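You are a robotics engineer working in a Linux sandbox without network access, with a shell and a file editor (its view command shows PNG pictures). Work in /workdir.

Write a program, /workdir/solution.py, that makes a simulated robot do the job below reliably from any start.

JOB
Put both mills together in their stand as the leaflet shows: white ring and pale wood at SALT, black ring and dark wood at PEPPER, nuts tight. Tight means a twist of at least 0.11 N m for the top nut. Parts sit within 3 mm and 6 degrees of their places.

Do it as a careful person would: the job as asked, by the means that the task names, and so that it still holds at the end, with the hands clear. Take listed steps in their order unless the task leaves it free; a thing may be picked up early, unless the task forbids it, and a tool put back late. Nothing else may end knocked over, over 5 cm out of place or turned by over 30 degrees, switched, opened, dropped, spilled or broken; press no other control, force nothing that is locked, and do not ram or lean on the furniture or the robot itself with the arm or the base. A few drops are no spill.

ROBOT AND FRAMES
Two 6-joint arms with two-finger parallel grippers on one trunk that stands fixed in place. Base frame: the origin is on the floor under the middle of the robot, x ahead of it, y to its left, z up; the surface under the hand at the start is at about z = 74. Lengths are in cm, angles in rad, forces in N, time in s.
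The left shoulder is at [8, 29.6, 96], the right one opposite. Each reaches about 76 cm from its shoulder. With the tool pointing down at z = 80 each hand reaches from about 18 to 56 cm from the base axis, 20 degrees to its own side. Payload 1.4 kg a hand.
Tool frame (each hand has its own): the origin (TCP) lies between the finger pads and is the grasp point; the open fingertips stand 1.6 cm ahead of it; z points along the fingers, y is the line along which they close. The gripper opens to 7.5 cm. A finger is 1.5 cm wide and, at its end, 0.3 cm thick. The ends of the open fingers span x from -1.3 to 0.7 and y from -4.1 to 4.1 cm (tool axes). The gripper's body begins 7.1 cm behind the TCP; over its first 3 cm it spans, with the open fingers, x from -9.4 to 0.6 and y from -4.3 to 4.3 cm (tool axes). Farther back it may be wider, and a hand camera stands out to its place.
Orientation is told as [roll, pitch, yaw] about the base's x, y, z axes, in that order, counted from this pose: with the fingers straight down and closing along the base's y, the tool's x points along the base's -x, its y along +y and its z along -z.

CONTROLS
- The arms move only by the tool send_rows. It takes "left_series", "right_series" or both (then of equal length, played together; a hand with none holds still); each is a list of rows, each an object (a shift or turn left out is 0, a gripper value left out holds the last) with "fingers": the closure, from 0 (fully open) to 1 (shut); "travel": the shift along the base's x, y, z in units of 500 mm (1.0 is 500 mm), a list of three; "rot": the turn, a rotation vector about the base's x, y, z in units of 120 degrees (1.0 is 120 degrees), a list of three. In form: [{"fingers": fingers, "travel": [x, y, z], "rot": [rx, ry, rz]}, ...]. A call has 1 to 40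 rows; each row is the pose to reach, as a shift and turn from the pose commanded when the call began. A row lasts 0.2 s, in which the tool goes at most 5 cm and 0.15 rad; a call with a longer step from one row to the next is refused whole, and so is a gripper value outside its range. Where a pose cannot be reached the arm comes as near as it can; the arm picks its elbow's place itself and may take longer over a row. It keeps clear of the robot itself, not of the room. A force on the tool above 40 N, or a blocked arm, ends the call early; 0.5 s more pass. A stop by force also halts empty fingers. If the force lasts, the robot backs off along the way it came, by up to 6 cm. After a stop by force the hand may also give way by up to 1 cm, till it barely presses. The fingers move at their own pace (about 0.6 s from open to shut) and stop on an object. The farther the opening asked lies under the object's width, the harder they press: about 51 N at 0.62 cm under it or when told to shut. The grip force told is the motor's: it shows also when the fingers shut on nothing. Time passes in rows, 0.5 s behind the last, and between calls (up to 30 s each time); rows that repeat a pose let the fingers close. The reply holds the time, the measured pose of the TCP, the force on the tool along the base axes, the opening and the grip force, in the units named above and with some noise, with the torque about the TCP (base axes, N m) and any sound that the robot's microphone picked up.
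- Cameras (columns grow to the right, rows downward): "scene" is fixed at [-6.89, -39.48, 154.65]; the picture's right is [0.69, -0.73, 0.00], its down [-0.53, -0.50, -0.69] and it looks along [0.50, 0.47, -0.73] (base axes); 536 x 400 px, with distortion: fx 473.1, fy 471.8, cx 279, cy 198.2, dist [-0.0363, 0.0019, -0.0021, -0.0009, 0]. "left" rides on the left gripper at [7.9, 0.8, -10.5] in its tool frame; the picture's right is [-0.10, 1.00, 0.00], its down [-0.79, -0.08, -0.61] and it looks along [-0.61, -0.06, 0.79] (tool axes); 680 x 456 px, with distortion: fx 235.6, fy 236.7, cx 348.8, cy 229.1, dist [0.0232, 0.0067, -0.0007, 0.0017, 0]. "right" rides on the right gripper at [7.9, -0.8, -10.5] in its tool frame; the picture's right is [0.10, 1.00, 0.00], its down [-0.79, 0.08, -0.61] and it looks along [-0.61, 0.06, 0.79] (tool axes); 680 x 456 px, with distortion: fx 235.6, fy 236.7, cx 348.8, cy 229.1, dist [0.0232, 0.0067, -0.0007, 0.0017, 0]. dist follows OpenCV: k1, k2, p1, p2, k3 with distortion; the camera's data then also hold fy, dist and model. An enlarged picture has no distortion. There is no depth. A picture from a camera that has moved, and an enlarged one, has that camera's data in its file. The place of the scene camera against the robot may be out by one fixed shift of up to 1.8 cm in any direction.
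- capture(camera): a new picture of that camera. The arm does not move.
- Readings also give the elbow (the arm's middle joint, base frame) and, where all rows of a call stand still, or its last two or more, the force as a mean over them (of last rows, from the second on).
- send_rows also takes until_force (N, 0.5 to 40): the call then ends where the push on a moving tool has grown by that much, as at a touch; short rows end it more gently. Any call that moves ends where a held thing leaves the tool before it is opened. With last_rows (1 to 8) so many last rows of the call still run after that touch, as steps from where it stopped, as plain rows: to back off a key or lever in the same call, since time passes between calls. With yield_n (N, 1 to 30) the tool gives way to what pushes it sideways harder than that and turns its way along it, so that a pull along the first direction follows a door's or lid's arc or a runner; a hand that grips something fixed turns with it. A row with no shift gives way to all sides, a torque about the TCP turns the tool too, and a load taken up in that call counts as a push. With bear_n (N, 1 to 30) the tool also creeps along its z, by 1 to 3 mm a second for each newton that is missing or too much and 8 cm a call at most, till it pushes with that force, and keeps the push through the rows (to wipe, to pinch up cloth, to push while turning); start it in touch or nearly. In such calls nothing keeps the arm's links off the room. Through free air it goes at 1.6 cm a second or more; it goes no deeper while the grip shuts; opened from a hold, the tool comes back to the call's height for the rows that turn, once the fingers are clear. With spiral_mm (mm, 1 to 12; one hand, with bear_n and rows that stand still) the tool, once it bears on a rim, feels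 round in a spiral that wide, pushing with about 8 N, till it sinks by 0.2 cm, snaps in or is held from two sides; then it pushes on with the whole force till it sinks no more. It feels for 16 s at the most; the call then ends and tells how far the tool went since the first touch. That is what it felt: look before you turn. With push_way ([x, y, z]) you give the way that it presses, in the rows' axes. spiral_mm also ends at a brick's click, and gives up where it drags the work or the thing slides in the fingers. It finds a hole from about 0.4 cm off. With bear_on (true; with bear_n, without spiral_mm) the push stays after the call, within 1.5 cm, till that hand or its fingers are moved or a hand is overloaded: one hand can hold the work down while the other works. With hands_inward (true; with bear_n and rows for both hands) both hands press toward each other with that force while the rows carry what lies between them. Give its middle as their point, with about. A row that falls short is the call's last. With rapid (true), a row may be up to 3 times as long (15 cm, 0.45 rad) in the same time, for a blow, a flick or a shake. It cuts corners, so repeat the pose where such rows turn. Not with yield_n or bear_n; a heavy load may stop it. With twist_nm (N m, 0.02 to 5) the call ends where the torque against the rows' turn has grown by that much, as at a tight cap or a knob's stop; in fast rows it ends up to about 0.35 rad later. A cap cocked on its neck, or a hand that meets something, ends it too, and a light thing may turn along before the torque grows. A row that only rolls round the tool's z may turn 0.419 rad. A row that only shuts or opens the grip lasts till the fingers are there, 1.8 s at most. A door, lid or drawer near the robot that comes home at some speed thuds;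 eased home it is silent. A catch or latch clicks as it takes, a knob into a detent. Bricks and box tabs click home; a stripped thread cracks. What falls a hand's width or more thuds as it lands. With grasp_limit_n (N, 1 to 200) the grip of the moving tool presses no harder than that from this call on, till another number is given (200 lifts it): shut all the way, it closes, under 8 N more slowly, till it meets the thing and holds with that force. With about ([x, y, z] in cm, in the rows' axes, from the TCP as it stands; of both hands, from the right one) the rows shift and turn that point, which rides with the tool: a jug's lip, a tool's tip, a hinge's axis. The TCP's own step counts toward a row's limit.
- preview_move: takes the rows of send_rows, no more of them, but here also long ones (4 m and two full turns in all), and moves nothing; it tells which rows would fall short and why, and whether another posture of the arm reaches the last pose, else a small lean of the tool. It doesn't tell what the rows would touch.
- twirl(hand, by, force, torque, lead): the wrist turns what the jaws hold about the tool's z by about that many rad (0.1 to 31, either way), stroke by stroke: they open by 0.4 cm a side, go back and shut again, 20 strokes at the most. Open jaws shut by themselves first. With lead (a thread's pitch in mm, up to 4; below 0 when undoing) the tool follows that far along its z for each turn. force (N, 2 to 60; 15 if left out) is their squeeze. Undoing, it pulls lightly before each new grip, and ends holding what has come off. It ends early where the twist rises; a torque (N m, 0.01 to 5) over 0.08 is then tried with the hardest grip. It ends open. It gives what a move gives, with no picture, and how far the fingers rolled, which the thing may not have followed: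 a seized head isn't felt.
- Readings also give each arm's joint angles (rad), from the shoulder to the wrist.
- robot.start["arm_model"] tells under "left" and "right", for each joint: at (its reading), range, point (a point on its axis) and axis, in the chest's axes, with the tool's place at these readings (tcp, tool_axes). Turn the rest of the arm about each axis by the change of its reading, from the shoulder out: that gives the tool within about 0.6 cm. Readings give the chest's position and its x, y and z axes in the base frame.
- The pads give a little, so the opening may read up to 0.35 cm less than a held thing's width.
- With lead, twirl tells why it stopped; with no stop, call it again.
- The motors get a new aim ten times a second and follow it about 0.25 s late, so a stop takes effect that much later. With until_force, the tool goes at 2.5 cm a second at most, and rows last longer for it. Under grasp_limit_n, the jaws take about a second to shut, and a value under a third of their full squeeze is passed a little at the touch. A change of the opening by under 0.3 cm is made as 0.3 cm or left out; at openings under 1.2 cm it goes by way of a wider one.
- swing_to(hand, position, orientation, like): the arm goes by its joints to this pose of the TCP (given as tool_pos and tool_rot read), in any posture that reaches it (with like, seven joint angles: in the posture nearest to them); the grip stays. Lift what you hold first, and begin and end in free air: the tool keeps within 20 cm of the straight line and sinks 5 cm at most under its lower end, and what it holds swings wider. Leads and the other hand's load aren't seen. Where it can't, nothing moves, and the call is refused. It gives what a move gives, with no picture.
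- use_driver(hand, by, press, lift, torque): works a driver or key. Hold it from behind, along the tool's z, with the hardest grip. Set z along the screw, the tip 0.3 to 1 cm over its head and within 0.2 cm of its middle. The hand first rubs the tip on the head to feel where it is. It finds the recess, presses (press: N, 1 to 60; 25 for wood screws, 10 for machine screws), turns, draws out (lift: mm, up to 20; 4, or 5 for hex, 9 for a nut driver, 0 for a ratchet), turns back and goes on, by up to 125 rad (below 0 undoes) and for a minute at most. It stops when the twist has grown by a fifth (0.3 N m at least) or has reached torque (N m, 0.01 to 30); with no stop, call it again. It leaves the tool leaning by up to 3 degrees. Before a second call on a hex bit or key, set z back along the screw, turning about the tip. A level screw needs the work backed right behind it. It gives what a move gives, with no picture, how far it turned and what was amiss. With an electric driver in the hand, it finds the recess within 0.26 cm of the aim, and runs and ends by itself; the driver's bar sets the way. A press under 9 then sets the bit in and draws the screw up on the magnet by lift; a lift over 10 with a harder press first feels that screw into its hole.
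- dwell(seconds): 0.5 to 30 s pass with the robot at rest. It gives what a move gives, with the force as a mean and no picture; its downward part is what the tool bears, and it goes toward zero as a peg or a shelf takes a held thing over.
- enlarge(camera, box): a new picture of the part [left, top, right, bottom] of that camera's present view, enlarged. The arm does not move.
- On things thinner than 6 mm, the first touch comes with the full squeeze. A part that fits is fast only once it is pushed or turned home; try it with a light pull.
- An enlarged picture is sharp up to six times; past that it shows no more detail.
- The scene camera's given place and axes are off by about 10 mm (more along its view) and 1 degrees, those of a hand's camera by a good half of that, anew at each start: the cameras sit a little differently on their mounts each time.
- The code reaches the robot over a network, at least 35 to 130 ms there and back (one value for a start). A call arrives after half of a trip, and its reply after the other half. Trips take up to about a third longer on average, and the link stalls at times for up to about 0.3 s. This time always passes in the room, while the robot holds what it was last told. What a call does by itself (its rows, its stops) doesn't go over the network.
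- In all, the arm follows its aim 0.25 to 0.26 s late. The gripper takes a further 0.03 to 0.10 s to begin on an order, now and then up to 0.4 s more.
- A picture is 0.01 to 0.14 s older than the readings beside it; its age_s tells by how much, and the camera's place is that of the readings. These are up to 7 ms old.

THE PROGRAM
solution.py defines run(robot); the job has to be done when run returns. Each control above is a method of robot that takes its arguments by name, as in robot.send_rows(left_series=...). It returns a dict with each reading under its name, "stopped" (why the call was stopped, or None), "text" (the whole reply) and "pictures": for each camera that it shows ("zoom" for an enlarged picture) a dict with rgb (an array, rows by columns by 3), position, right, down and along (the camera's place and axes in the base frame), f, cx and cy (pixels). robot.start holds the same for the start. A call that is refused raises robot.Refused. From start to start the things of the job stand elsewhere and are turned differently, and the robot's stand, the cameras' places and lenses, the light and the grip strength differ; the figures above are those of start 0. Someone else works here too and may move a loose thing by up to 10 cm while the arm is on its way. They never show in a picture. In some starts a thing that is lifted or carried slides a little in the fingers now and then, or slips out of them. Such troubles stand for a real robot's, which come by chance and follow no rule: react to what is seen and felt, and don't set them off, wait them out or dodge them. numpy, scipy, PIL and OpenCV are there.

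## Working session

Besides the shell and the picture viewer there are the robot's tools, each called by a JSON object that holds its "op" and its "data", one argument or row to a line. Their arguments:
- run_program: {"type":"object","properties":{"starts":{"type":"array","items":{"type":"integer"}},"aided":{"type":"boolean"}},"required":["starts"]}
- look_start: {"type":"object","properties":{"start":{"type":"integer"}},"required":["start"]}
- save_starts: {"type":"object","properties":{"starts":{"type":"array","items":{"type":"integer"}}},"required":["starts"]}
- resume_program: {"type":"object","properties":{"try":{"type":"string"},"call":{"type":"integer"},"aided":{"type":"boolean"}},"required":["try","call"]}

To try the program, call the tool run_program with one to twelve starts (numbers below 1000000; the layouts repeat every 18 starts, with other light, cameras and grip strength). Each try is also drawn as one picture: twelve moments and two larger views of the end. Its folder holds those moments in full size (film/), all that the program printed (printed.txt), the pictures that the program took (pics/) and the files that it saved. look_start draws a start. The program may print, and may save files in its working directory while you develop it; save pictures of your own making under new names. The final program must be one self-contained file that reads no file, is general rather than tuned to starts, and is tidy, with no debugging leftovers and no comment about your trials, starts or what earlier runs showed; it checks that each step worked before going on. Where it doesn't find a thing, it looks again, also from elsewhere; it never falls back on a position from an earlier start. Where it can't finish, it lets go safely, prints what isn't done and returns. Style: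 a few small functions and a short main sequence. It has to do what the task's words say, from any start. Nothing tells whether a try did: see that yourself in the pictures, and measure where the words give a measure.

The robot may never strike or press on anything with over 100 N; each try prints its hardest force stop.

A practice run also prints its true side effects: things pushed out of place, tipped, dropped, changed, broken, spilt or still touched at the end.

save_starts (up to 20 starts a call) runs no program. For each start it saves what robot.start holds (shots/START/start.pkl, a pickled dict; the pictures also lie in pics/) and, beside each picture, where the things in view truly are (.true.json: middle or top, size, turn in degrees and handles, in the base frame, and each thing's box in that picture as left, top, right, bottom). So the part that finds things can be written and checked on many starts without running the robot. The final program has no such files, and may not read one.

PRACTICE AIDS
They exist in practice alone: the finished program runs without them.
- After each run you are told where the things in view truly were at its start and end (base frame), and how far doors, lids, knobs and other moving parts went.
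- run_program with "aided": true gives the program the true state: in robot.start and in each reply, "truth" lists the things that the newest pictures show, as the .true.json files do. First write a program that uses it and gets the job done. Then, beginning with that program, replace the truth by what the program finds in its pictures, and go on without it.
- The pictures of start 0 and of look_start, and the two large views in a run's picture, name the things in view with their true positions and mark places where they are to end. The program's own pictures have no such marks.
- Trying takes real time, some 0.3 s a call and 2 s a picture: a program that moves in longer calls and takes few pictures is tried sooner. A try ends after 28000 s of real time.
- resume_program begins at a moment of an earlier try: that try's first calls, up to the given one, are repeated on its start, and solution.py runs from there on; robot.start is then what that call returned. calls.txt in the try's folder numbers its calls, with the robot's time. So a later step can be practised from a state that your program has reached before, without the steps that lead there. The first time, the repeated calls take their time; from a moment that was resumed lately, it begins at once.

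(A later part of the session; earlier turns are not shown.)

```bash
cd /workdir; sed -n '/SURVEY/,$p' runs/017_start2/log.txt | cut -c1-200 | awk 'NR<=150' | grep -v "locate\| PUT\|put_in" | cut -c19- | head -130
```

```text
 SURVEY [('riD', 31.6, 18.9), ('heD', 58.6, 29.6), ('riP', 38.5, -8.3), ('heP', 35.7, -19.6), ('sp', 58.7, -19.9), ('sp', 68.6, 30.3), ('baD', 61.6, 9.3), ('nu', 71.3, 37.4), ('baP',
 PICK spindle right [ 58.74 -19.88  73.93] angle 40.0 score 5.6 to None
     m [52] SPINDLE q[0.88] d[-0.03 -0.5  -0.02]
     m [53] SPINDLE q[0.85] d[-0.05  0.24  0.  ]
     m [54] SPINDLE q[0.88] d[-0.03  0.02  0.02]
     m [55] SPINDLE q[0.81] d[-0.01 -0.06  0.03]
     m [55] SPINDLE q[0.81] d[-0.01 -0.06  0.03]
   grip    spindle foot [ 58.45 -20.26  76.35] ax [0.1 0.2] | err [ 0.06 -0.1   0.05] z 76.3 tilt 0 yaw -55.0 myyaw -2.9 | w 0.51 F [-2  0 -2]
    square [(35, 0.76), (35, 0.76), (35, 0.76), (45, 0.28), (20, 0.16)]
   square  spindle foot [ 58.45 -20.26  76.35] ax [0.1 0.2] | err [ 0.06 -0.1   0.05] z 76.3 tilt 0 yaw -55.0 myyaw 34.9 | w 0.51 F [-2  0 -2]
 TEXT left hand out of reach, approached as far as the arm can: row 27 (row 27: the arm would meet the other arm; short by 1.2 cm and 0.0 rad)
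    watch True left [17.77  2.76 97.77]
     m [57] SPINDLE q[0.89] d[ 0.   -0.03  0.04]
     m [57] SPINDLE q[0.88] d[ 0.02 -0.05  0.06]
   grip    spindle foot [34.    7.55 77.94] ax [0.5 0.5] | err [-0.04 -0.04  0.04] z 77.9 tilt 1 yaw 77.0 myyaw 167.0 | w 0.51 F [-1  0  0]
     m [58, 59] SPINDLE q[0.9  0.77] d[ 0.02 -0.01  0.02] STAND q[0.98 0.99] d[ 0.03 -0.04  0.03] cam[0.04 0.02 0.05]
    gate [33.91  7.7  76.03] from socket [ 0.03 -0.04]
   in      spindle foot [33.79  7.6  75.54] ax [0.7 0.2] | err [-0.01 -0.14  0.04] z 75.5 tilt 1 yaw 78.0 myyaw 167.5 | w 0.51 F [-1 -1  0]
    lower 1 above 0.08 off [0.02 0.03]
     m [60, 61] SPINDLE q[0.8  0.85] d[0.   0.09 0.05] cam[-0.04  0.04  0.02]
   sits True spindle foot [33.91  7.7  75.2 ] ax [0. 0.] | err [ 0.01 -0.07  0.  ] z 75.2 tilt 0 yaw 77.0 myyaw 167.2
 PICK spindle left [68.63 30.29 74.05] angle 50.0 score 5.3 to None
     m [62] SPINDLE q[0.82] d[-0.07 -0.14 -0.05]
     m [63] SPINDLE q[0.83] d[-0.02  0.24 -0.01]
     m [64] SPINDLE q[0.8] d[-0.03  0.01  0.04]
     m [65] SPINDLE q[0.82] d[-0.09 -0.09  0.  ]
     m [65] SPINDLE q[0.81] d[-0.1  -0.07  0.  ]
   grip    spindle foot [68.38 30.26 76.35] ax [-0.4  0.3] | err [ 0.12 -0.06  0.15] z 76.2 tilt 0 yaw 47.0 myyaw 0.1 | w 0.51 F [ 5  1 -2]
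    square [(-43, 0.84), (-43, 0.84), (-43, 0.84), (-43, 0.84), (9, 0.34)]
   square  spindle foot [68.38 30.26 76.35] ax [-0.4  0.3] | err [ 0.12 -0.06  0.15] z 76.2 tilt 0 yaw 47.0 myyaw -43.3 | w 0.51 F [ 5  1 -2]
    watch True right [24.58  4.85 92.34]
     m [67] SPINDLE q[0.91] d[-0.   -0.   -0.03]
     m [67] SPINDLE q[0.92] d[-0.01 -0.06 -0.06]
   grip    spindle foot [45.19  5.33 77.89] ax [-0.1 -0.6] | err [ 0.07 -0.01 -0.01] z 77.9 tilt 0 yaw -15.0 myyaw -103.5 | w 0.51 F [-3  1 -1]
     m [68, 69] SPINDLE q[0.87 0.76] d[ 0.01  0.01 -0.01] STAND q[0.94 0.96] d[ 0.08  0.   -0.01] cam[0.1  0.01 0.  ]
    gate [45.27  5.16 76.  ] from socket [ 0.08 -0.  ]
   in      spindle foot [45.19  5.26 75.34] ax [0.1 0.3] | err [ 0.09  0.04 -0.06] z 75.3 tilt 0 yaw -13.0 myyaw -103.1 | w 0.51 F [-1  0  0]
    lower 1 above 0.03 off [-0.01  0.  ]
     m [70, 71] SPINDLE q[0.81 0.72] d[0.01 0.01 0.04] cam[ 0.16  0.03 -0.02]
   sits True spindle foot [45.27  5.16 75.2 ] ax [0. 0.] | err [ 0.06 -0.    0.  ] z 75.2 tilt 0 yaw -13.0 myyaw -102.8
 PICK ring right [38.51 -8.28 73.95] angle 45.0 score 5.6 to None
     m [72] RING q[0.95] d[-0.13 -0.1   0.09]
     m [73] RING q[0.97] d[-0.02 -0.01  0.03]
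     m [74] RING q[0.97] d[-0.   -0.01  0.03]
     m [75] RING q[0.95] d[-0.02 -0.01 -0.02]
     m [75] RING q[0.95] d[-0.02 -0.01 -0.02]
   grip    ring foot [38.26 -8.39 76.66] ax [ 0.1 -0.3] | err [-0.14 -0.06  0.06] z 76.5 tilt 0 yaw 75.0 | w 3.72 F [ 0 -1 -3]
     m [76] RING q[0.88] d[ 0. -0. -0.]
     m [76] RING q[0.88] d[ 0. -0. -0.]
   grip    ring foot [34.05  7.63 92.18] ax [0.2 0.4] | err [ 0.15 -0.23 -0.02] z 92.2 tilt 0 yaw 85.0 | w 3.72 F [1 1 2]
    lower 8 above -0.42 off [ 0.02 -0.13]
     m [77] RING q[0.87] d[-0.01 -0.03  0.13]
   sits True ring foot [33.88  7.74 76.3 ] ax [0. 0.] | err [-0.02 -0.13  0.  ] z 76.3 tilt 0 yaw 84.0
 PICK ring left [31.57 18.9  73.93] angle 45.0 score 5.4 to None
     m [78] RING q[0.92] d[-0.03  0.17  0.03]
     m [79] RING q[0.9] d[-0.    0.04 -0.01]
     m [80] RING q[0.89] d[-0.   -0.02 -0.01]
     m [81] RING q[0.98] d[0.12 0.16 0.01]
     m [81] RING q[0.98] d[0.11 0.17 0.01]
   grip    ring foot [31.48 19.26 76.41] ax [0.2 0. ] | err [0.08 0.19 0.01] z 76.4 tilt 0 yaw -81.0 | w 3.69 F [ 0 -1 -4]
     m [82] RING q[0.98] d[-0.    0.01 -0.  ]
     m [82] RING q[0.98] d[-0.    0.01 -0.  ]
   grip    ring foot [44.89  5.38 91.86] ax [ 1.  -0.7] | err [-0.    0.11  0.06] z 91.8 tilt 1 yaw -86.0 | w 3.69 F [-3  1 -1]
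    lower 7 above -0.61 off [-0.27  0.13]
     m [83] RING q[0.91] d[0.09 0.01 0.07]
   sits True ring foot [45.19  5.16 76.3 ] ax [0. 0.] | err [-0.01 -0.    0.  ] z 76.3 tilt 0 yaw -85.0
 PICK barrel left [40.47 51.28 74.09] angle 45.0 score 5.6 to None
     m [84] BARREL q[0.97] d[ 0.03  0.01 -0.04]
     m [85] BARREL q[0.96] d[ 0.    0.04 -0.01]
     m [86] BARREL q[0.88] d[0.   0.03 0.02]
     m [87] BARREL q[0.94] d[ 0.   -0.02 -0.03]
     m [87] BARREL q[0.93] d[-0.   -0.02 -0.04]
   grip    barrel foot [40.11 51.16 76.25] ax [ 0.6 -0.2] | err [0.16 0.18 0.05] z 76.1 tilt 1 yaw -110.0 | w 4.83 F [ 1  1 -4]
    watch True right [25.24 -6.58 94.52]
     m [88] BARREL q[0.95] d[0.06 0.05 0.06]
     m [88] BARREL q[0.95] d[0.06 0.06 0.06]
   grip    barrel foot [33.8   8.18 92.32] ax [-0.7 -0.8] | err [0.04 0.05 0.02] z 92.2 tilt 1 yaw 171.0 | w 4.8 F [ 0 -1  0]
    lower 8 above -0.30 off [-0.19  0.19]
     m [89, 90] BARREL q[0.93 0.96] d[-0.02  0.02  0.01] RING q[0.99 0.98] d[0.05 0.04 0.03] cam[ 0.    0.04 -0.1 ]
    gate [33.94  7.78 77.93] from socket [0.05 0.04]
   in      barrel foot [33.7   7.94 77.4 ] ax [ 0.6 -0.5] | err [-0.05  0.03 -0.1 ] z 77.4 tilt 1 yaw 171.0 | w 4.8 F [-2  3  1]
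    lower 1 above -0.02 off [-0.04  0.03]
     m [91, 92] BARREL q[0.94 0.89] d[-0.07 -0.01  0.02] cam[ 0.09  0.21 -0.14]
   sits True barrel foot [33.94  7.78 76.  ] ax [0. 0.] | err [0.03 0.01 0.  ] z 76.0 tilt 0 yaw 171.0
 PICK barrel left [61.59  9.35 73.82] angle 45.0 score 5.6 to None
     m [93] BARREL q[0.85] d[-0.03 -0.07  0.14]
     m [94] BARREL q[0.87] d[-0.06  0.04 -0.02]
     m [95] BARREL q[0.86] d[ 0.03 -0.03  0.02]
     m [96] BARREL q[0.87] d[ 0.07  0.1  -0.02]
     m [96] BARREL q[0.88] d[ 0.07  0.1  -0.02]
   grip    barrel foot [61.24  9.49 76.09] ax [0.3 0.1] | err [ 0.06 -0.07  0.09] z 76.0 tilt 1 yaw 132.0 | w 4.86 F [ 5 -2 -2]
    watch True right [27.59 -1.73 92.08]
     m [97] BARREL q[0.94] d[-0.    0.08  0.04]
     m [97] BARREL q[0.84] d[ 0.1  -0.08 -0.08]
   grip    barrel foot [44.9   5.57 92.15] ax [ 0.2 -0.6] | err [ 0.01 -0.05 -0.05] z 92.2 tilt 0 yaw 94.0 | w 4.8 F [ 0  0 -1]
    lower 8 above 0.08 off [-0.03  0.02]
     m [98, 99] BARREL q[0.95 0.97] d[ 0.01  0.01 -0.03] RING q[0.98 0.98] d[ 0.07 -0.1   0.03] cam[-0.22  0.06  0.06]
    gate [45.26  5.07 77.93] from socket [ 0.07 -0.1 ]
   in      barrel foot [45.2   5.12 77.56] ax [0.5 0.5] | err [ 0.03 -0.1  -0.04] z 77.6 tilt 1 yaw 94.0 | w 4.8 F [0 0 1]
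    lower 1 above 0.06 off [-0.04  0.04]
     m [100, 101] BARREL q[0.87 0.84] d[-0.04  0.06  0.05] cam[-0.09  0.19 -0.01]
   sits True barrel foot [45.26  5.07 76.  ] ax [0. 0.] | err [ 0.06 -0.1   0.  ] z 76.0 tilt 0 yaw 94.0
 PICK head left [ 35.7  -19.61  74.01] angle 38.0 score 5.6 to None
     m [102] HEAD q[0.96] d[ 0.    0.05 -0.04]
     m [103] HEAD q[0.93] d[-0.03 -0.05 -0.01]
     m [104] HEAD q[0.91] d[-0.02 -0.01  0.02]
     m [105] HEAD q[0.94] d[-0.06  0.01 -0.04]
     m [105] HEAD q[0.94] d[-0.06  0.02 -0.04]
   grip    head foot [ 35.53 -19.49  76.29] ax [ 0.3 -0.3] | err [-0.06 -0.07  0.09] z 76.2 tilt 0 yaw -51.0 | w 5.04 F [-1  0 -2]
    watch True right [23.83 -2.4  96.08]
     m [106] HEAD q[0.94] d[ 0.   -0.   -0.01]
     m [106] HEAD q[0.94] d[ 0.   -0.   -0.01]
   grip    head foot [33.62  7.65 92.25] ax [ 0.1 -0.4] | err [ 0.02 -0.03  0.05] z 92.2 tilt 0 yaw -34.0 | w 5.04 F [ 2 -2  0]
     m [107, 108] HEAD q[0.96 0.97] d[ 0.01 -0.   -0.  ] SPINDLE q[0.95 0.84] d[-0.05  0.06  0.01] BARREL q[0.97 0.98] d[-0.07 -0.02  0.01] cam[-0.07  0.04 -0.08]
    gate [33.84  7.78 90.41] from socket [-0.04  0.05]
   in      head foot [33.84  7.82 89.95] ax [ 0.7 -0.8] | err [ 0.06  0.03 -0.05] z 89.9 tilt 1 yaw -34.0 | w 5.04 F [-3  1  0]
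    lower 4 above 0.02 off [0.03 0.05]
     m [109, 110] HEAD q[0.89 0.86] d[-0.06  0.    0.08] cam[-0.08  0.1  -0.02]
   sits True head foot [33.84  7.78 85.  ] ax [0. 0.] | err [0.04 0.02 0.  ] z 85.0 tilt 0 yaw -34.0
 PICK head left [58.61 29.58 73.64] angle 38.0 score 5.6 to None
     m [111] HEAD q[0.87] d[-0.08  0.01  0.3 ]
     m [112] HEAD q[0.84] d[-0.07  0.2   0.03]
     m [113] HEAD q[0.81] d[-0.02 -0.02 -0.01]
     m [114] HEAD q[0.89] d[-0.   -0.03  0.05]
     m [114] HEAD q[0.88] d[-0.01 -0.03  0.05]
   grip    head foot [58.25 29.73 76.29] ax [ 0.5 -0.1] | err [0.07 0.07 0.09] z 76.2 tilt 0 yaw 3.0 | w 5.13 F [ 0  0 -3]
    watch True right [35.46 -5.63 95.51]
```

```bash
cd /workdir; ls; wc -l src/*.py dev/*.py
```

```text
__pycache__
build.sh
dev
mk.sh
mont.py
pics
runs
shots
solution.py
src
start0
tmp
   127 src/10_geom.py
   209 src/20_arm.py
   181 src/25_shapes.py
   208 src/30_vision.py
    89 src/40_calib.py
   127 src/50_plan.py
    76 src/60_parts.py
   106 src/70_bench.py
   186 src/74_survey.py
   126 src/78_choose.py
   145 src/80_handle.py
   177 src/84_mill.py
    50 src/86_fetch.py
   102 src/90_main.py
    66 dev/an1.py
    30 dev/an2.py
    35 dev/an3.py
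    37 dev/an4.py
    42 dev/an5.py
    18 dev/an8.py
    12 dev/an9.py
    34 dev/e1.py
    31 dev/e10.py
    39 dev/e11.py
    31 dev/e12.py
    30 dev/e2.py
    24 dev/e3.py
    36 dev/e4.py
    28 dev/e5.py
    30 dev/e6.py
   157 dev/e7.py
    28 dev/e8.py
    30 dev/e9.py
    43 dev/fake.py
   123 dev/hooks.py
    46 dev/hooks2.py
    39 dev/kin.py
   103 dev/lib.py
     5 dev/mk_maps.py
    14 dev/plot.py
    39 dev/t_cal.py
    43 dev/t_cal2.py
    48 dev/t_cal3.py
    21 dev/t_f.py
    14 dev/t_fetch.py
    33 dev/t_fit.py
    17 dev/t_plan.py
    10 dev/t_run.py
    25 dev/t_stand.py
     8 dev/t_stand2.py
    16 dev/t_survey.py
    12 dev/t_v.py
    16 dev/t_yaw.py
    76 dev/xlib.py
  3398 total
```

```bash
cd /workdir; cat src/10_geom.py src/20_arm.py src/25_shapes.py
```

```text
from types import SimpleNamespace

import cv2
import numpy as np
from scipy.linalg import block_diag
from scipy.optimize import least_squares
from scipy.spatial import ConvexHull, HalfspaceIntersection
from scipy.spatial.transform import Rotation

# Lengths are in cm and angles in rad. A pose is a 4 x 4 matrix; most helpers also take stacks of them.

TABLE = 74.0
UP = np.array([0.0, 0.0, 1.0])
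rad = np.radians
inv = np.linalg.inv
norm = np.linalg.norm


def shift(x=0.0, y=0.0, z=0.0):
    xyz = np.stack(np.broadcast_arrays(x, y, z), -1)
    T = np.tile(np.eye(4), xyz.shape[:-1] + (1, 1))
    T[..., :3, 3] = xyz
    return T


def spin(axis, angle):
    """A turn about the x (0), y (1) or z (2) axis."""
    i, j = (axis + 1) % 3, (axis + 2) % 3
    T = np.tile(np.eye(4), np.shape(angle) + (1, 1))
    T[..., i, i] = T[..., j, j] = np.cos(angle)
    T[..., j, i] = np.sin(angle)
    T[..., i, j] = -np.sin(angle)
    return T


def from_twist(v):
    """The pose of a shift v[:3] and a rotation vector v[3:]."""
    v = np.asarray(v, float)
    T = shift(v[..., 0], v[..., 1], v[..., 2])
    T[..., :3, :3] = Rotation.from_rotvec(v[..., 3:].reshape(-1, 3)).as_matrix().reshape(v.shape[:-1] + (3, 3))
    return T


def to_twist(T):
    turn = Rotation.from_matrix(T[..., :3, :3].reshape(-1, 3, 3)).as_rotvec()
    return np.concatenate([T[..., :3, 3], turn.reshape(T.shape[:-2] + (3,))], -1)


def carry(T, points):
    """Points given in the frame T, in T's parent frame."""
    return points @ np.swapaxes(T[..., :3, :3], -1, -2) + T[..., None, :3, 3]


def adjoint(T):
    """Maps a small twist in the frame T to the same motion in T's parent frame."""
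    R, p = T[:3, :3], T[:3, 3]
    return np.block([[R, np.cross(p, R.T).T], [np.zeros((3, 3)), R]])


def jacobian(function, x, step=1e-4):
    here = function(x)
    return np.stack([(function(x + step * d) - here) / step for d in np.eye(len(x))], -1)


def unit(v):
    return v / (norm(v, axis=-1, keepdims=True) + 1e-12)


def grid(*axes):
    return np.stack(np.meshgrid(*axes, indexing="ij"), -1).reshape(-1, len(axes))


def wrap(angle, period=2 * np.pi):
    return (angle + period / 2) % period - period / 2


def upright(foot, yaw):
    return shift(*np.moveaxis(np.asarray(foot, float), -1, 0)) @ spin(2, yaw)


def yaw_of(T):
    return np.arctan2(T[..., 1, 0], T[..., 0, 0])


FINGERS_DOWN = spin(1, np.pi)


def hand_pose(position, heading, tilt):
    """The tool with level jaws, its fingers raised by tilt from straight down towards heading."""
    return upright(position, heading) @ spin(1, -tilt) @ FINGERS_DOWN


# ---------------------------------------------------------------- kinematics

SHOULDERS = {"left": np.array([6.0, 30.0, 96.0]), "right": np.array([6.0, -30.0, 96.0])}
UPPER_ARM, FOREARM, WRIST, ELBOW_BEND = 26.40, 25.22, 7.39, 0.2402
FLANGE_TO_TOOL = FINGERS_DOWN @ shift(4.39, 0, 16.64)
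JOINT_AXES = (2, 1, 1, 1, 0, 2)
LINKS = (shift(), shift(2), shift(z=UPPER_ARM) @ spin(1, -ELBOW_BEND),
         shift(z=FOREARM) @ spin(1, ELBOW_BEND - np.pi), shift(z=-WRIST), shift())
JOINT_LOW = np.array([-2.5, -1.536, 0.035, -1.536, -1.536, -2.059])
JOINT_HIGH = np.array([2.5, 2.059, 3.054, 1.536, 1.536, 2.059])


def joint_frames(side, q, links=LINKS):
    """The frames of the six joints and, last, of the tool."""
    frames = [shift(*SHOULDERS[side])]
    for j, axis in enumerate(JOINT_AXES):
        frames.append(frames[-1] @ links[j] @ spin(axis, q[..., j]))
    return frames[1:] + [frames[-1] @ FLANGE_TO_TOOL]


def joint_angles(side, T):
    """Joint angles for tool poses, and how much of the arm's stretch is left (negative: out of reach)."""
    flange = T @ inv(FLANGE_TO_TOOL)
    x, y, z = np.moveaxis(flange[..., :3, 3] - SHOULDERS[side], -1, 0)
    heading = np.arctan2(y, x)
    M = spin(2, -heading) @ flange
    pitch = np.arctan2(M[..., 0, 2], M[..., 2, 2])
    sway = np.arcsin(np.clip(-M[..., 1, 2], -1, 1))
    roll = np.arctan2(M[..., 1, 0], M[..., 1, 1])
    out, up = np.hypot(x, y) - 2 + WRIST * np.sin(pitch), z + WRIST * np.cos(pitch)
    span = np.hypot(out, up)
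    elbow = np.arccos(np.clip((span ** 2 - UPPER_ARM ** 2 - FOREARM ** 2) / (2 * UPPER_ARM * FOREARM), -1, 1))
    lift = np.arctan2(out, up) - np.arctan2(FOREARM * np.sin(elbow), UPPER_ARM + FOREARM * np.cos(elbow))
    wrist = np.pi + pitch - lift - elbow - ELBOW_BEND
    return np.stack([heading, lift, elbow + ELBOW_BEND, wrist, sway, roll], -1), UPPER_ARM + FOREARM - span


# ---------------------------------------------------------------- arms

# The readings' errors: shift and turn of the arm's foot, six joint offsets, sag of four joints, and a shift
# and turn of the tool on its flange. ERROR_MEAN and ERROR_SPREAD are what is assumed before measuring.
ERROR_MEAN = np.r_[np.zeros(12), -0.007, 0, -0.004, -0.007, np.zeros(6)]
ERROR_SPREAD = np.r_[1.2, 1.2, 0.8, 0.012, 0.015, 0.003, 0.008, 0.008, 0.008, 0.05, 0.05, 0.06,
                     [0.004] * 4, [0.05] * 3, [0.005] * 3]
SHOULDER_PLAY = 0.0022
DEAD_ZONE = np.array([0.0035, 0.008, 0.0075, 0.005, 0.005, 0.005])
DEAD_ZONE_PER_CM = np.array([0, 0.00036, 0, 0, 0, 0])
FULL_OPENING = 7.5


def true_pose(side, reading, errors, slack=0.0):
    """Where the tool is when the motors tell the pose reading; slack (-1 to 1) is the first joint's play."""
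    q = joint_angles(side, reading)[0]
    frames = joint_frames(side, q)
    weight = (frames[5] @ shift(z=-8))[..., :3, 3]
    levers = np.stack([np.cross(frames[j][..., :3, JOINT_AXES[j]], weight - frames[j][..., :3, 3])[..., 2] / length
                       for j, length in ((1, 50), (2, 30), (3, 10), (4, 10))], -1)
    q = q + errors[6:12]
    q[..., 1:5] += errors[12:16] * levers
    q[..., 0] -= SHOULDER_PLAY * slack
    return joint_frames(side, q, (from_twist(errors[:6]),) + LINKS[1:])[-1] @ from_twist(errors[16:])


def displaced(T, step):
    """T moved by step[:3] and turned about its own origin by step[3:], both in base axes."""
    moved = from_twist(step)
    moved[..., :3, :3] = moved[..., :3, :3] @ T[..., :3, :3]
    moved[..., :3, 3] += T[..., :3, 3]
    return moved


def displacement(start, end):
    step = to_twist(end @ inv(start))
    step[..., :3] = end[..., :3, 3] - start[..., :3, 3]
    return step


def straight(start, end, step=1.0, turn=0.06):
    """Poses along the straight way from start (left out) to end."""
    way = displacement(start, end)
    count = int(max(norm(way[:3]) / step, norm(way[3:]) / turn)) + 1
    return displaced(start, np.linspace(0, 1, count + 1)[1:, None] * way)


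def lead(side, q, trend):
    """How far the aim of the joints has to run ahead of them for friction to let them follow the trend."""
    reach = norm(joint_frames(side, q)[-1][..., :2, 3] - SHOULDERS[side][:2], axis=-1)
    dead_zone = DEAD_ZONE + np.maximum(reach - 33, 0)[..., None] * DEAD_ZONE_PER_CM
    return dead_zone * np.tanh(trend / 0.003)


class Trouble(Exception):
    """A step did not work."""


class Link:
    """The robot, with its newest readings."""

    def __init__(self, robot):
        self.robot, self.now = robot, dict(robot.start)
        self.arms = [Arm(self, side) for side in SHOULDERS]

    def call(self, control, **arguments):
        reply = getattr(self.robot, control)(**arguments)
        self.now.update(reply)
        return reply


class Arm:
    """One arm with its camera. Poses are true poses, as far as the calibration knows them."""

    def __init__(self, link, side):
        self.link, self.side = link, side
        self.errors, self.slack, self.ahead = ERROR_MEAN.copy(), 0.0, np.zeros(6)
        self.lens = link.now["pictures"][side]
        self.given_mount = inv(self.reading) @ camera_pose(self.lens)
        self.mount = self.given_mount.copy()
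        self.table_tint, self.held, self.hold, self.in_hand = None, None, None, None

    @property
    def other(self):
        return self.link.arms[self is self.link.arms[0]]

    def read(self, name):
        return self.link.now[f"{self.side}_{name}"]

    @property
    def reading(self):
        T = shift(*self.read("tool_pos"))
        T[:3, :3] = Rotation.from_euler("xyz", self.read("tool_rot")).as_matrix()
        return T @ FINGERS_DOWN

    @property
    def pose(self):
        return true_pose(self.side, self.reading, self.errors, self.slack)

    @property
    def width(self):
        return self.read("width")

    @property
    def joints(self):
        return joint_angles(self.side, self.reading)[0]

    def as_read(self, poses):
        """What the motors tell when the tool is at these poses."""
        reading = poses
        for _ in range(3):
            reading = displaced(reading, displacement(self.as_true(reading), poses))
        return reading

    def as_true(self, readings):
        return true_pose(self.side, readings, self.errors, self.slack)

    def joints_for(self, poses):
        return joint_angles(self.side, self.as_read(poses))[0]

    def pose_at(self, q):
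        return self.as_true(joint_frames(self.side, q)[-1])

    def send(self, steps, fingers=None, **options):
        """Plays rows (shift and turn from the present aim); tells whether they ended at a rising twist or fell short."""
        rows = [dict(travel=(s[:3] / 50).tolist(), rot=(s[3:] / rad(120)).tolist()) for s in steps]
        if fingers is not None:
            rows = [dict(row, fingers=fingers) for row in rows]
        before = self.joints[0]
        reply = self.link.call("send_rows", **{self.side + "_series": rows}, **options)
        self.slack = float(np.clip(self.slack + (self.joints[0] - before) / SHOULDER_PLAY, -1, 1))
        ending = "short" if "short by" in reply["text"] else reply["stopped"] and "twist"
        if ending:
            self.ahead = np.zeros(6)
        if reply["stopped"] and "twist_nm" not in options:
            raise Trouble(f"the {self.side} arm was stopped ({reply['stopped']})")
        return ending

    def drive(self, path, touching=False, **options):
        """Takes the joints along the path, aiming ahead by what friction holds back. Unless the hand touches
        something, a part of the miss is put down to the load and allowed for from then on."""
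        way = np.vstack([self.joints] * 3 + [path])
        aims = path + lead(self.side, path, way[3:] - way[:-3])
        corners = joint_frames(self.side, np.vstack([self.joints + self.ahead, aims]))[-1]
        poses = np.concatenate([corners[:1]] + [straight(a, b, 4.5, 0.14) for a, b in zip(corners, corners[1:])])
        for first in range(0, len(poses) - 1, 40):
            ending = self.send(displacement(poses[first], poses[first + 1:first + 41]), **options)
            if ending:
                return ending
        self.ahead = aims[-1] - self.joints - (0 if touching else 0.35) * (path[-1] - self.joints)
        return None

    def follow(self, poses, **options):
        return self.drive(self.joints_for(poses), **options)

    def move(self, goal, step=1.2, **options):
        return self.follow(straight(self.pose, goal, step), **options)

    @property
    def part_pose(self):
        return self.pose @ self.in_hand

    def holding(self, poses):
        """The tool's poses that have the held part at these poses."""
        return poses @ inv(self.in_hand)

    def relax(self):
        """Stops pushing on whatever the hand touches."""
        self.drive(self.joints[None], touching=True)

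    def settle(self, goal, point, within, tries=10):
        """Corrects till the given point of the tool is within that distance, sideways, of its place at the goal.
        Every move misses a little; small misses are mended with the three big joints alone."""
        for _ in range(tries):
            off = displacement(self.pose @ shift(*point), goal @ shift(*point))
            if norm(off[:2]) < within and abs(off[2]) < within + 0.15 and norm(off[3:]) < 0.018:
                return True
            q = self.joints
            if norm(off[3:]) > 0.014:
                change = self.joints_for(goal) - q
            else:
                slope = jacobian(lambda q: carry(self.pose_at(q), np.array([point]))[0], q)[:, :3]
                change = np.r_[np.linalg.solve(slope.T @ slope + 9 * np.eye(3), slope.T @ off[:3]), 0, 0, 0]
            change[0] += SHOULDER_PLAY * np.tanh(abs(change[0]) / 0.002) * (np.sign(change[0]) - self.slack)
            self.drive((q + change)[None])
        return False

    def open_to(self, width):
        self.send(np.zeros((2, 6)), fingers=float(np.clip(1 - width / FULL_OPENING, 0, 1)))

    def grip(self, force):
        self.send(np.zeros((3, 6)), fingers=1.0, grasp_limit_n=force)

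    def enlarge(self, middle, share):
        """A picture without distortion of that share of the camera's view; middle runs from 0 to 1."""
        middle = np.clip(middle, share / 2, 1 - share / 2)
        box = np.r_[middle - share / 2, middle + share / 2] * np.tile(self.lens["rgb"].shape[1::-1], 2)
        reply = self.link.call("enlarge", camera=self.side, box=box.round(1).tolist())
        return View(reply["pictures"]["zoom"], self.pose @ self.mount, self)

    def look(self, point, size):
        """A picture of a field size cm high round the point."""
        lens, (x, y, z) = self.lens, carry(inv(self.pose @ self.mount), np.array([point]))[0]
        ray = np.array([x, y]) / max(z, 1.0)
        ray *= 1 + lens["dist"][0] * (ray @ ray) + lens["dist"][1] * (ray @ ray) ** 2
        share = lens["f"] * size * norm([x, y, z]) / max(z, 1.0) ** 2 / len(lens["rgb"])
        return self.enlarge((lens["f"] * ray + [lens["cx"], lens["cy"]]) / lens["rgb"].shape[1::-1], np.clip(share, 1 / 6, 1))


# ---------------------------------------------------------------- shapes
# A shape tells its edges as seen from an eye in its own frame: points, their tangents and, where that is
# known, the direction in which the picture gets brighter.

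def polyline(corners, spacing):
    """Points at about the spacing along a line through the corners, and their tangents."""
    corners = np.asarray(corners, float)
    steps = np.diff(corners, axis=0)
    length = np.r_[0, np.cumsum(norm(steps, axis=1))]
    count = max(1, int(length[-1] / spacing))
    at = (np.arange(count) + 0.5) * length[-1] / count
    piece = np.searchsorted(length, at) - 1
    tangents = unit(steps)[piece]
    return corners[piece] + tangents * (at - length[piece])[:, None], tangents


def square(half, centre):
    return centre + half * np.array([[1, 1, 0], [-1, 1, 0], [-1, -1, 0], [1, -1, 0], [1, 1, 0]])


def joined(pieces):
    return tuple(np.concatenate(column) for column in zip(*pieces))


class StandShape:
    """The stand; its origin is the middle of its top, and SALT is at -x."""
    HALF, CORNER, SOCKET_HALF, PLATE, HEIGHT = (11.2, 5.2), 1.84, 1.266, 0.76, 2.0
    SOCKETS = np.array([[-5.8, 0.6, 0], [5.8, 0.6, 0]])
    middle, spacing = np.zeros(3), 0.25

    def edges(self, eye, spacing):
        angles = np.linspace(0, np.pi / 2, 9) + np.pi / 2 * np.arange(4)[:, None]
        centres = np.array([[1, 1], [-1, 1], [-1, -1], [1, -1]]) * np.subtract(self.HALF, self.CORNER)
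        rim = (centres[:, None] + self.CORNER * np.dstack([np.cos(angles), np.sin(angles)])).reshape(-1, 2)
        points, tangents = polyline(np.c_[rim, np.zeros(len(rim))][np.r_[:len(rim), 0]], spacing)
        inward = np.cross(UP, tangents)
        pieces = [(points, tangents, inward)]
        facing = ((points - eye) * inward).sum(1) > 0.2 * eye[2]
        pieces.append((points[facing] - self.PLATE * UP, tangents[facing], inward[facing]))
        for socket in self.SOCKETS:
            points, tangents = polyline(square(self.SOCKET_HALF, socket), spacing / 1.5)
            pieces.append((points, tangents, np.cross(tangents, UP)))
        return joined(pieces)


class Fingers:
    """The two fingers in the tool's frame: wedges whose flat inner faces are width apart."""
    FRONT, TIP, BASE = 0.62, 1.6, -6.3
    BACK = np.array([[-0.55, 1.55], [-2.1, -0.2], [-9.4, -5.3], [-9.4, -6.3]])
    THICKNESS = np.array([[0.275, 1.6], [0.735, -1.0], [2.4, -5.8]])
    middle, spacing = np.zeros(3), 0.05

    def __init__(self, width):
        self.half = width / 2

    def back(self, z):
        return np.interp(-z, -self.BACK[:, 1], self.BACK[:, 0])

    def thickness(self, z):
        return np.interp(-z, -self.THICKNESS[:, 1], self.THICKNESS[:, 0])

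    def edges(self, eye, spacing):
        pieces = []
        for side in (-1, 1):
            outer = [[self.FRONT, side * (self.half + self.thickness(z)), z] for z in (1.3, -0.8)]
            inner = [[self.back(z), side * self.half, z] for z in (1.35, -0.1)]
            tip = [[x, side * self.half, self.TIP] for x in (0.3, -0.4)]
            end = [[self.FRONT, side * (self.half + y), self.TIP] for y in (0.06, 0.22)]
            for line, brighter in ((outer, (0, side, 0)), (inner, (0, -side, 0)), (tip, UP), (end, UP)):
                points, tangents = polyline(line, spacing / (3 if line is end else 1))
                pieces.append((points, tangents, np.tile(brighter, (len(points), 1))))
        return joined(pieces)

    def hides(self, eye, points, margin):
        way = points[:, None] + unit(eye - points)[:, None] * np.r_[0:4:0.12, 4:30:0.4][:, None]
        x, y, z = np.moveaxis(way, -1, 0)
        finger = (abs(y) > self.half - margin) & (abs(y) < self.half + self.thickness(z) + margin)
        body = (abs(y) < 4.6) & (z < self.BASE)
        return ((finger | body) & (z < self.TIP + margin) & (z > -20)
                & (x < self.FRONT + margin) & (x > self.back(z) - margin)).any(1)


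class Turned:
    """A body of revolution. Its profile runs (radius, height) from the foot up the outside to the top;
    creases are the numbers of the profile's corners that show as a line against the body itself."""
    spacing = 0.04

    def __init__(self, profile, creases=(), bore=0.0):
        self.profile, self.creases, self.bore = np.array(profile, float), creases, bore
        self.radius, self.height = self.profile.max(0)
        self.middle = UP * self.height / 2
        heights = np.linspace(0, self.height, 100)
        self.heart = UP * np.average(heights, weights=np.interp(heights, *self.profile.T[::-1]) ** 2)

    def rests(self):
        """The poses in which it can rest on the table with its heart over the origin, upright first."""
        section = np.vstack([self.profile, self.profile * [-1, 1]]) - self.heart[1:]
        hull, poses = ConvexHull(section), []
        for ends, (outward, upward, offset) in zip(section[hull.simplices], hull.equations):
            along = ends @ [-upward, outward]
            if outward > -1e-6 and along.min() < -0.2 and along.max() > 0.2:
                poses.append(shift(z=TABLE - offset) @ spin(1, np.arctan2(abs(outward), -upward)) @ shift(*-self.heart))
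        return sorted(poses, key=lambda T: -T[2, 2])

    def lying(self):
        return min(self.rests(), key=lambda T: abs(T[2, 2]))

    def hides(self, eye, points, margin):
        rays = unit(eye - points)
        nearest = ((self.middle - points) * rays).sum(1, keepdims=True)
        steps = np.maximum(nearest + np.linspace(-1, 1, 90) * np.hypot(self.radius, self.height / 2), 0.05)
        x, y, z = np.moveaxis(points[:, None] + rays[:, None] * steps[..., None], -1, 0)
        radius = np.interp(z, self.profile[:, 1], self.profile[:, 0])
        return ((z > -margin) & (z < self.height + margin) & (np.hypot(x, y) < radius + margin)).any(1)

    def edges(self, eye, spacing):
        corners = np.vstack([[0, 0], self.profile, [0, self.height]])
        normals = unit(np.diff(corners, axis=0))[:, ::-1] * [1, -1]
        distance, bearing = np.hypot(*eye[:2]), np.arctan2(eye[1], eye[0])

        def faces_eye(k, angles):
            return (normals[k, 0] * (distance * np.cos(angles - bearing) - corners[k, 0])
                    + normals[k, 1] * (eye[2] - corners[k, 1])) > 0

        def circle(radius, z):
            angles = np.linspace(0, 2 * np.pi, int(2 * np.pi * radius / spacing) + 4, endpoint=False)
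            outward = np.c_[np.cos(angles), np.sin(angles), 0 * angles]
            return angles, radius * outward + z * UP, np.cross(UP, outward)

        pieces = []
        for k in range(1, len(corners) - 1):
            angles, points, tangents = circle(*corners[k])
            below, above = faces_eye(k - 1, angles), faces_eye(k, angles)
            keep = (below != above) | (below & above & (k - 1 in self.creases))
            pieces.append((points[keep], tangents[keep]))
            if abs(normals[k, 0]) > 0.05:
                cosine = (corners[k, 0] - normals[k, 1] / normals[k, 0] * (eye[2] - corners[k, 1])) / distance
                for angle in bearing + np.array([-1, 1]) * np.arccos(cosine) if abs(cosine) < 1 else ():
                    ends = corners[k:k + 2, [0, 0, 1]] * [np.cos(angle), np.sin(angle), 1]
                    pieces.append(polyline(ends, spacing))
        if self.bore and eye[2] > self.height + 0.1 * distance:
            pieces.append(circle(self.bore, self.height)[1:])
        points, tangents = joined(pieces)
        keep = ~self.hides(eye, points, -0.02)
        return points[keep], tangents[keep], np.zeros((keep.sum(), 3))


class Spindle(Turned):
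    """A turned rod, burr and flange on a square foot, which takes the place of the profile's first piece."""

    def __init__(self, profile, creases, half, chamfer):
        super().__init__(profile, creases)
        self.half, self.chamfer, self.flange = half, chamfer, self.profile[1, 1]
        self.foot = SimpleNamespace(edges=self.foot_edges, middle=np.zeros(3), spacing=self.spacing)

    def foot_edges(self, eye, spacing):
        corners = square(self.half, UP * self.chamfer)
        facing = (corners[:-1] + corners[1:])[:, :2] @ eye[:2] > 2 * self.half ** 2 + 0.3 * norm(eye[:2])
        lines = [corners[k:k + 2] for k in range(4) if facing[k]]
        lines += [[corners[k], [*corners[k, :2], self.flange]] for k in range(4) if facing[k] != facing[k - 1]]
        points, tangents = joined([polyline(line, spacing) for line in lines or [corners]])
        keep = ~self.hides(eye, points, 0.0)
        return points[keep], tangents[keep], np.zeros((keep.sum(), 3))

    def edges(self, eye, spacing):
        turned = super().edges(eye, spacing)
        keep = turned[0][:, 2] > self.flange - 0.01
        return joined([[column[keep] for column in turned], self.foot_edges(eye, spacing)])


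STAND = StandShape()
SPINDLE = Spindle([(1.0, 0.0), (1.0, 0.81), (1.75, 0.81), (1.75, 1.11), (1.25, 1.11), (1.25, 1.5), (0.6, 2.7),
                   (0.3, 2.7), (0.3, 15.02), (0.18, 15.2)], creases=(3,), half=1.205, chamfer=0.12)
RING = Turned([(1.77, 0.0), (1.9, 0.05), (1.9, 1.4), (1.75, 1.6)], creases=(3,), bore=1.31)
BARREL = Turned([(2.57, 0.0), (2.69, 0.22), (2.69, 2.03), (2.15, 4.95), (2.095, 5.7), (2.15, 6.32), (2.49, 8.78),
                 (2.44, 9.6), (2.29, 9.8)], bore=1.33)
HEAD = Turned([(0.935, 0.0), (1.11, 0.19), (1.11, 0.8), (2.1, 0.8), (2.57, 1.59), (2.595, 2.77), (2.415, 3.26),
               (1.69, 4.26), (1.4, 4.4)], bore=0.335)
NUT = Turned([(0.535, 0.0), (1.077, 0.305), (1.077, 1.41), (0.8, 1.8)], creases=(3,))
```

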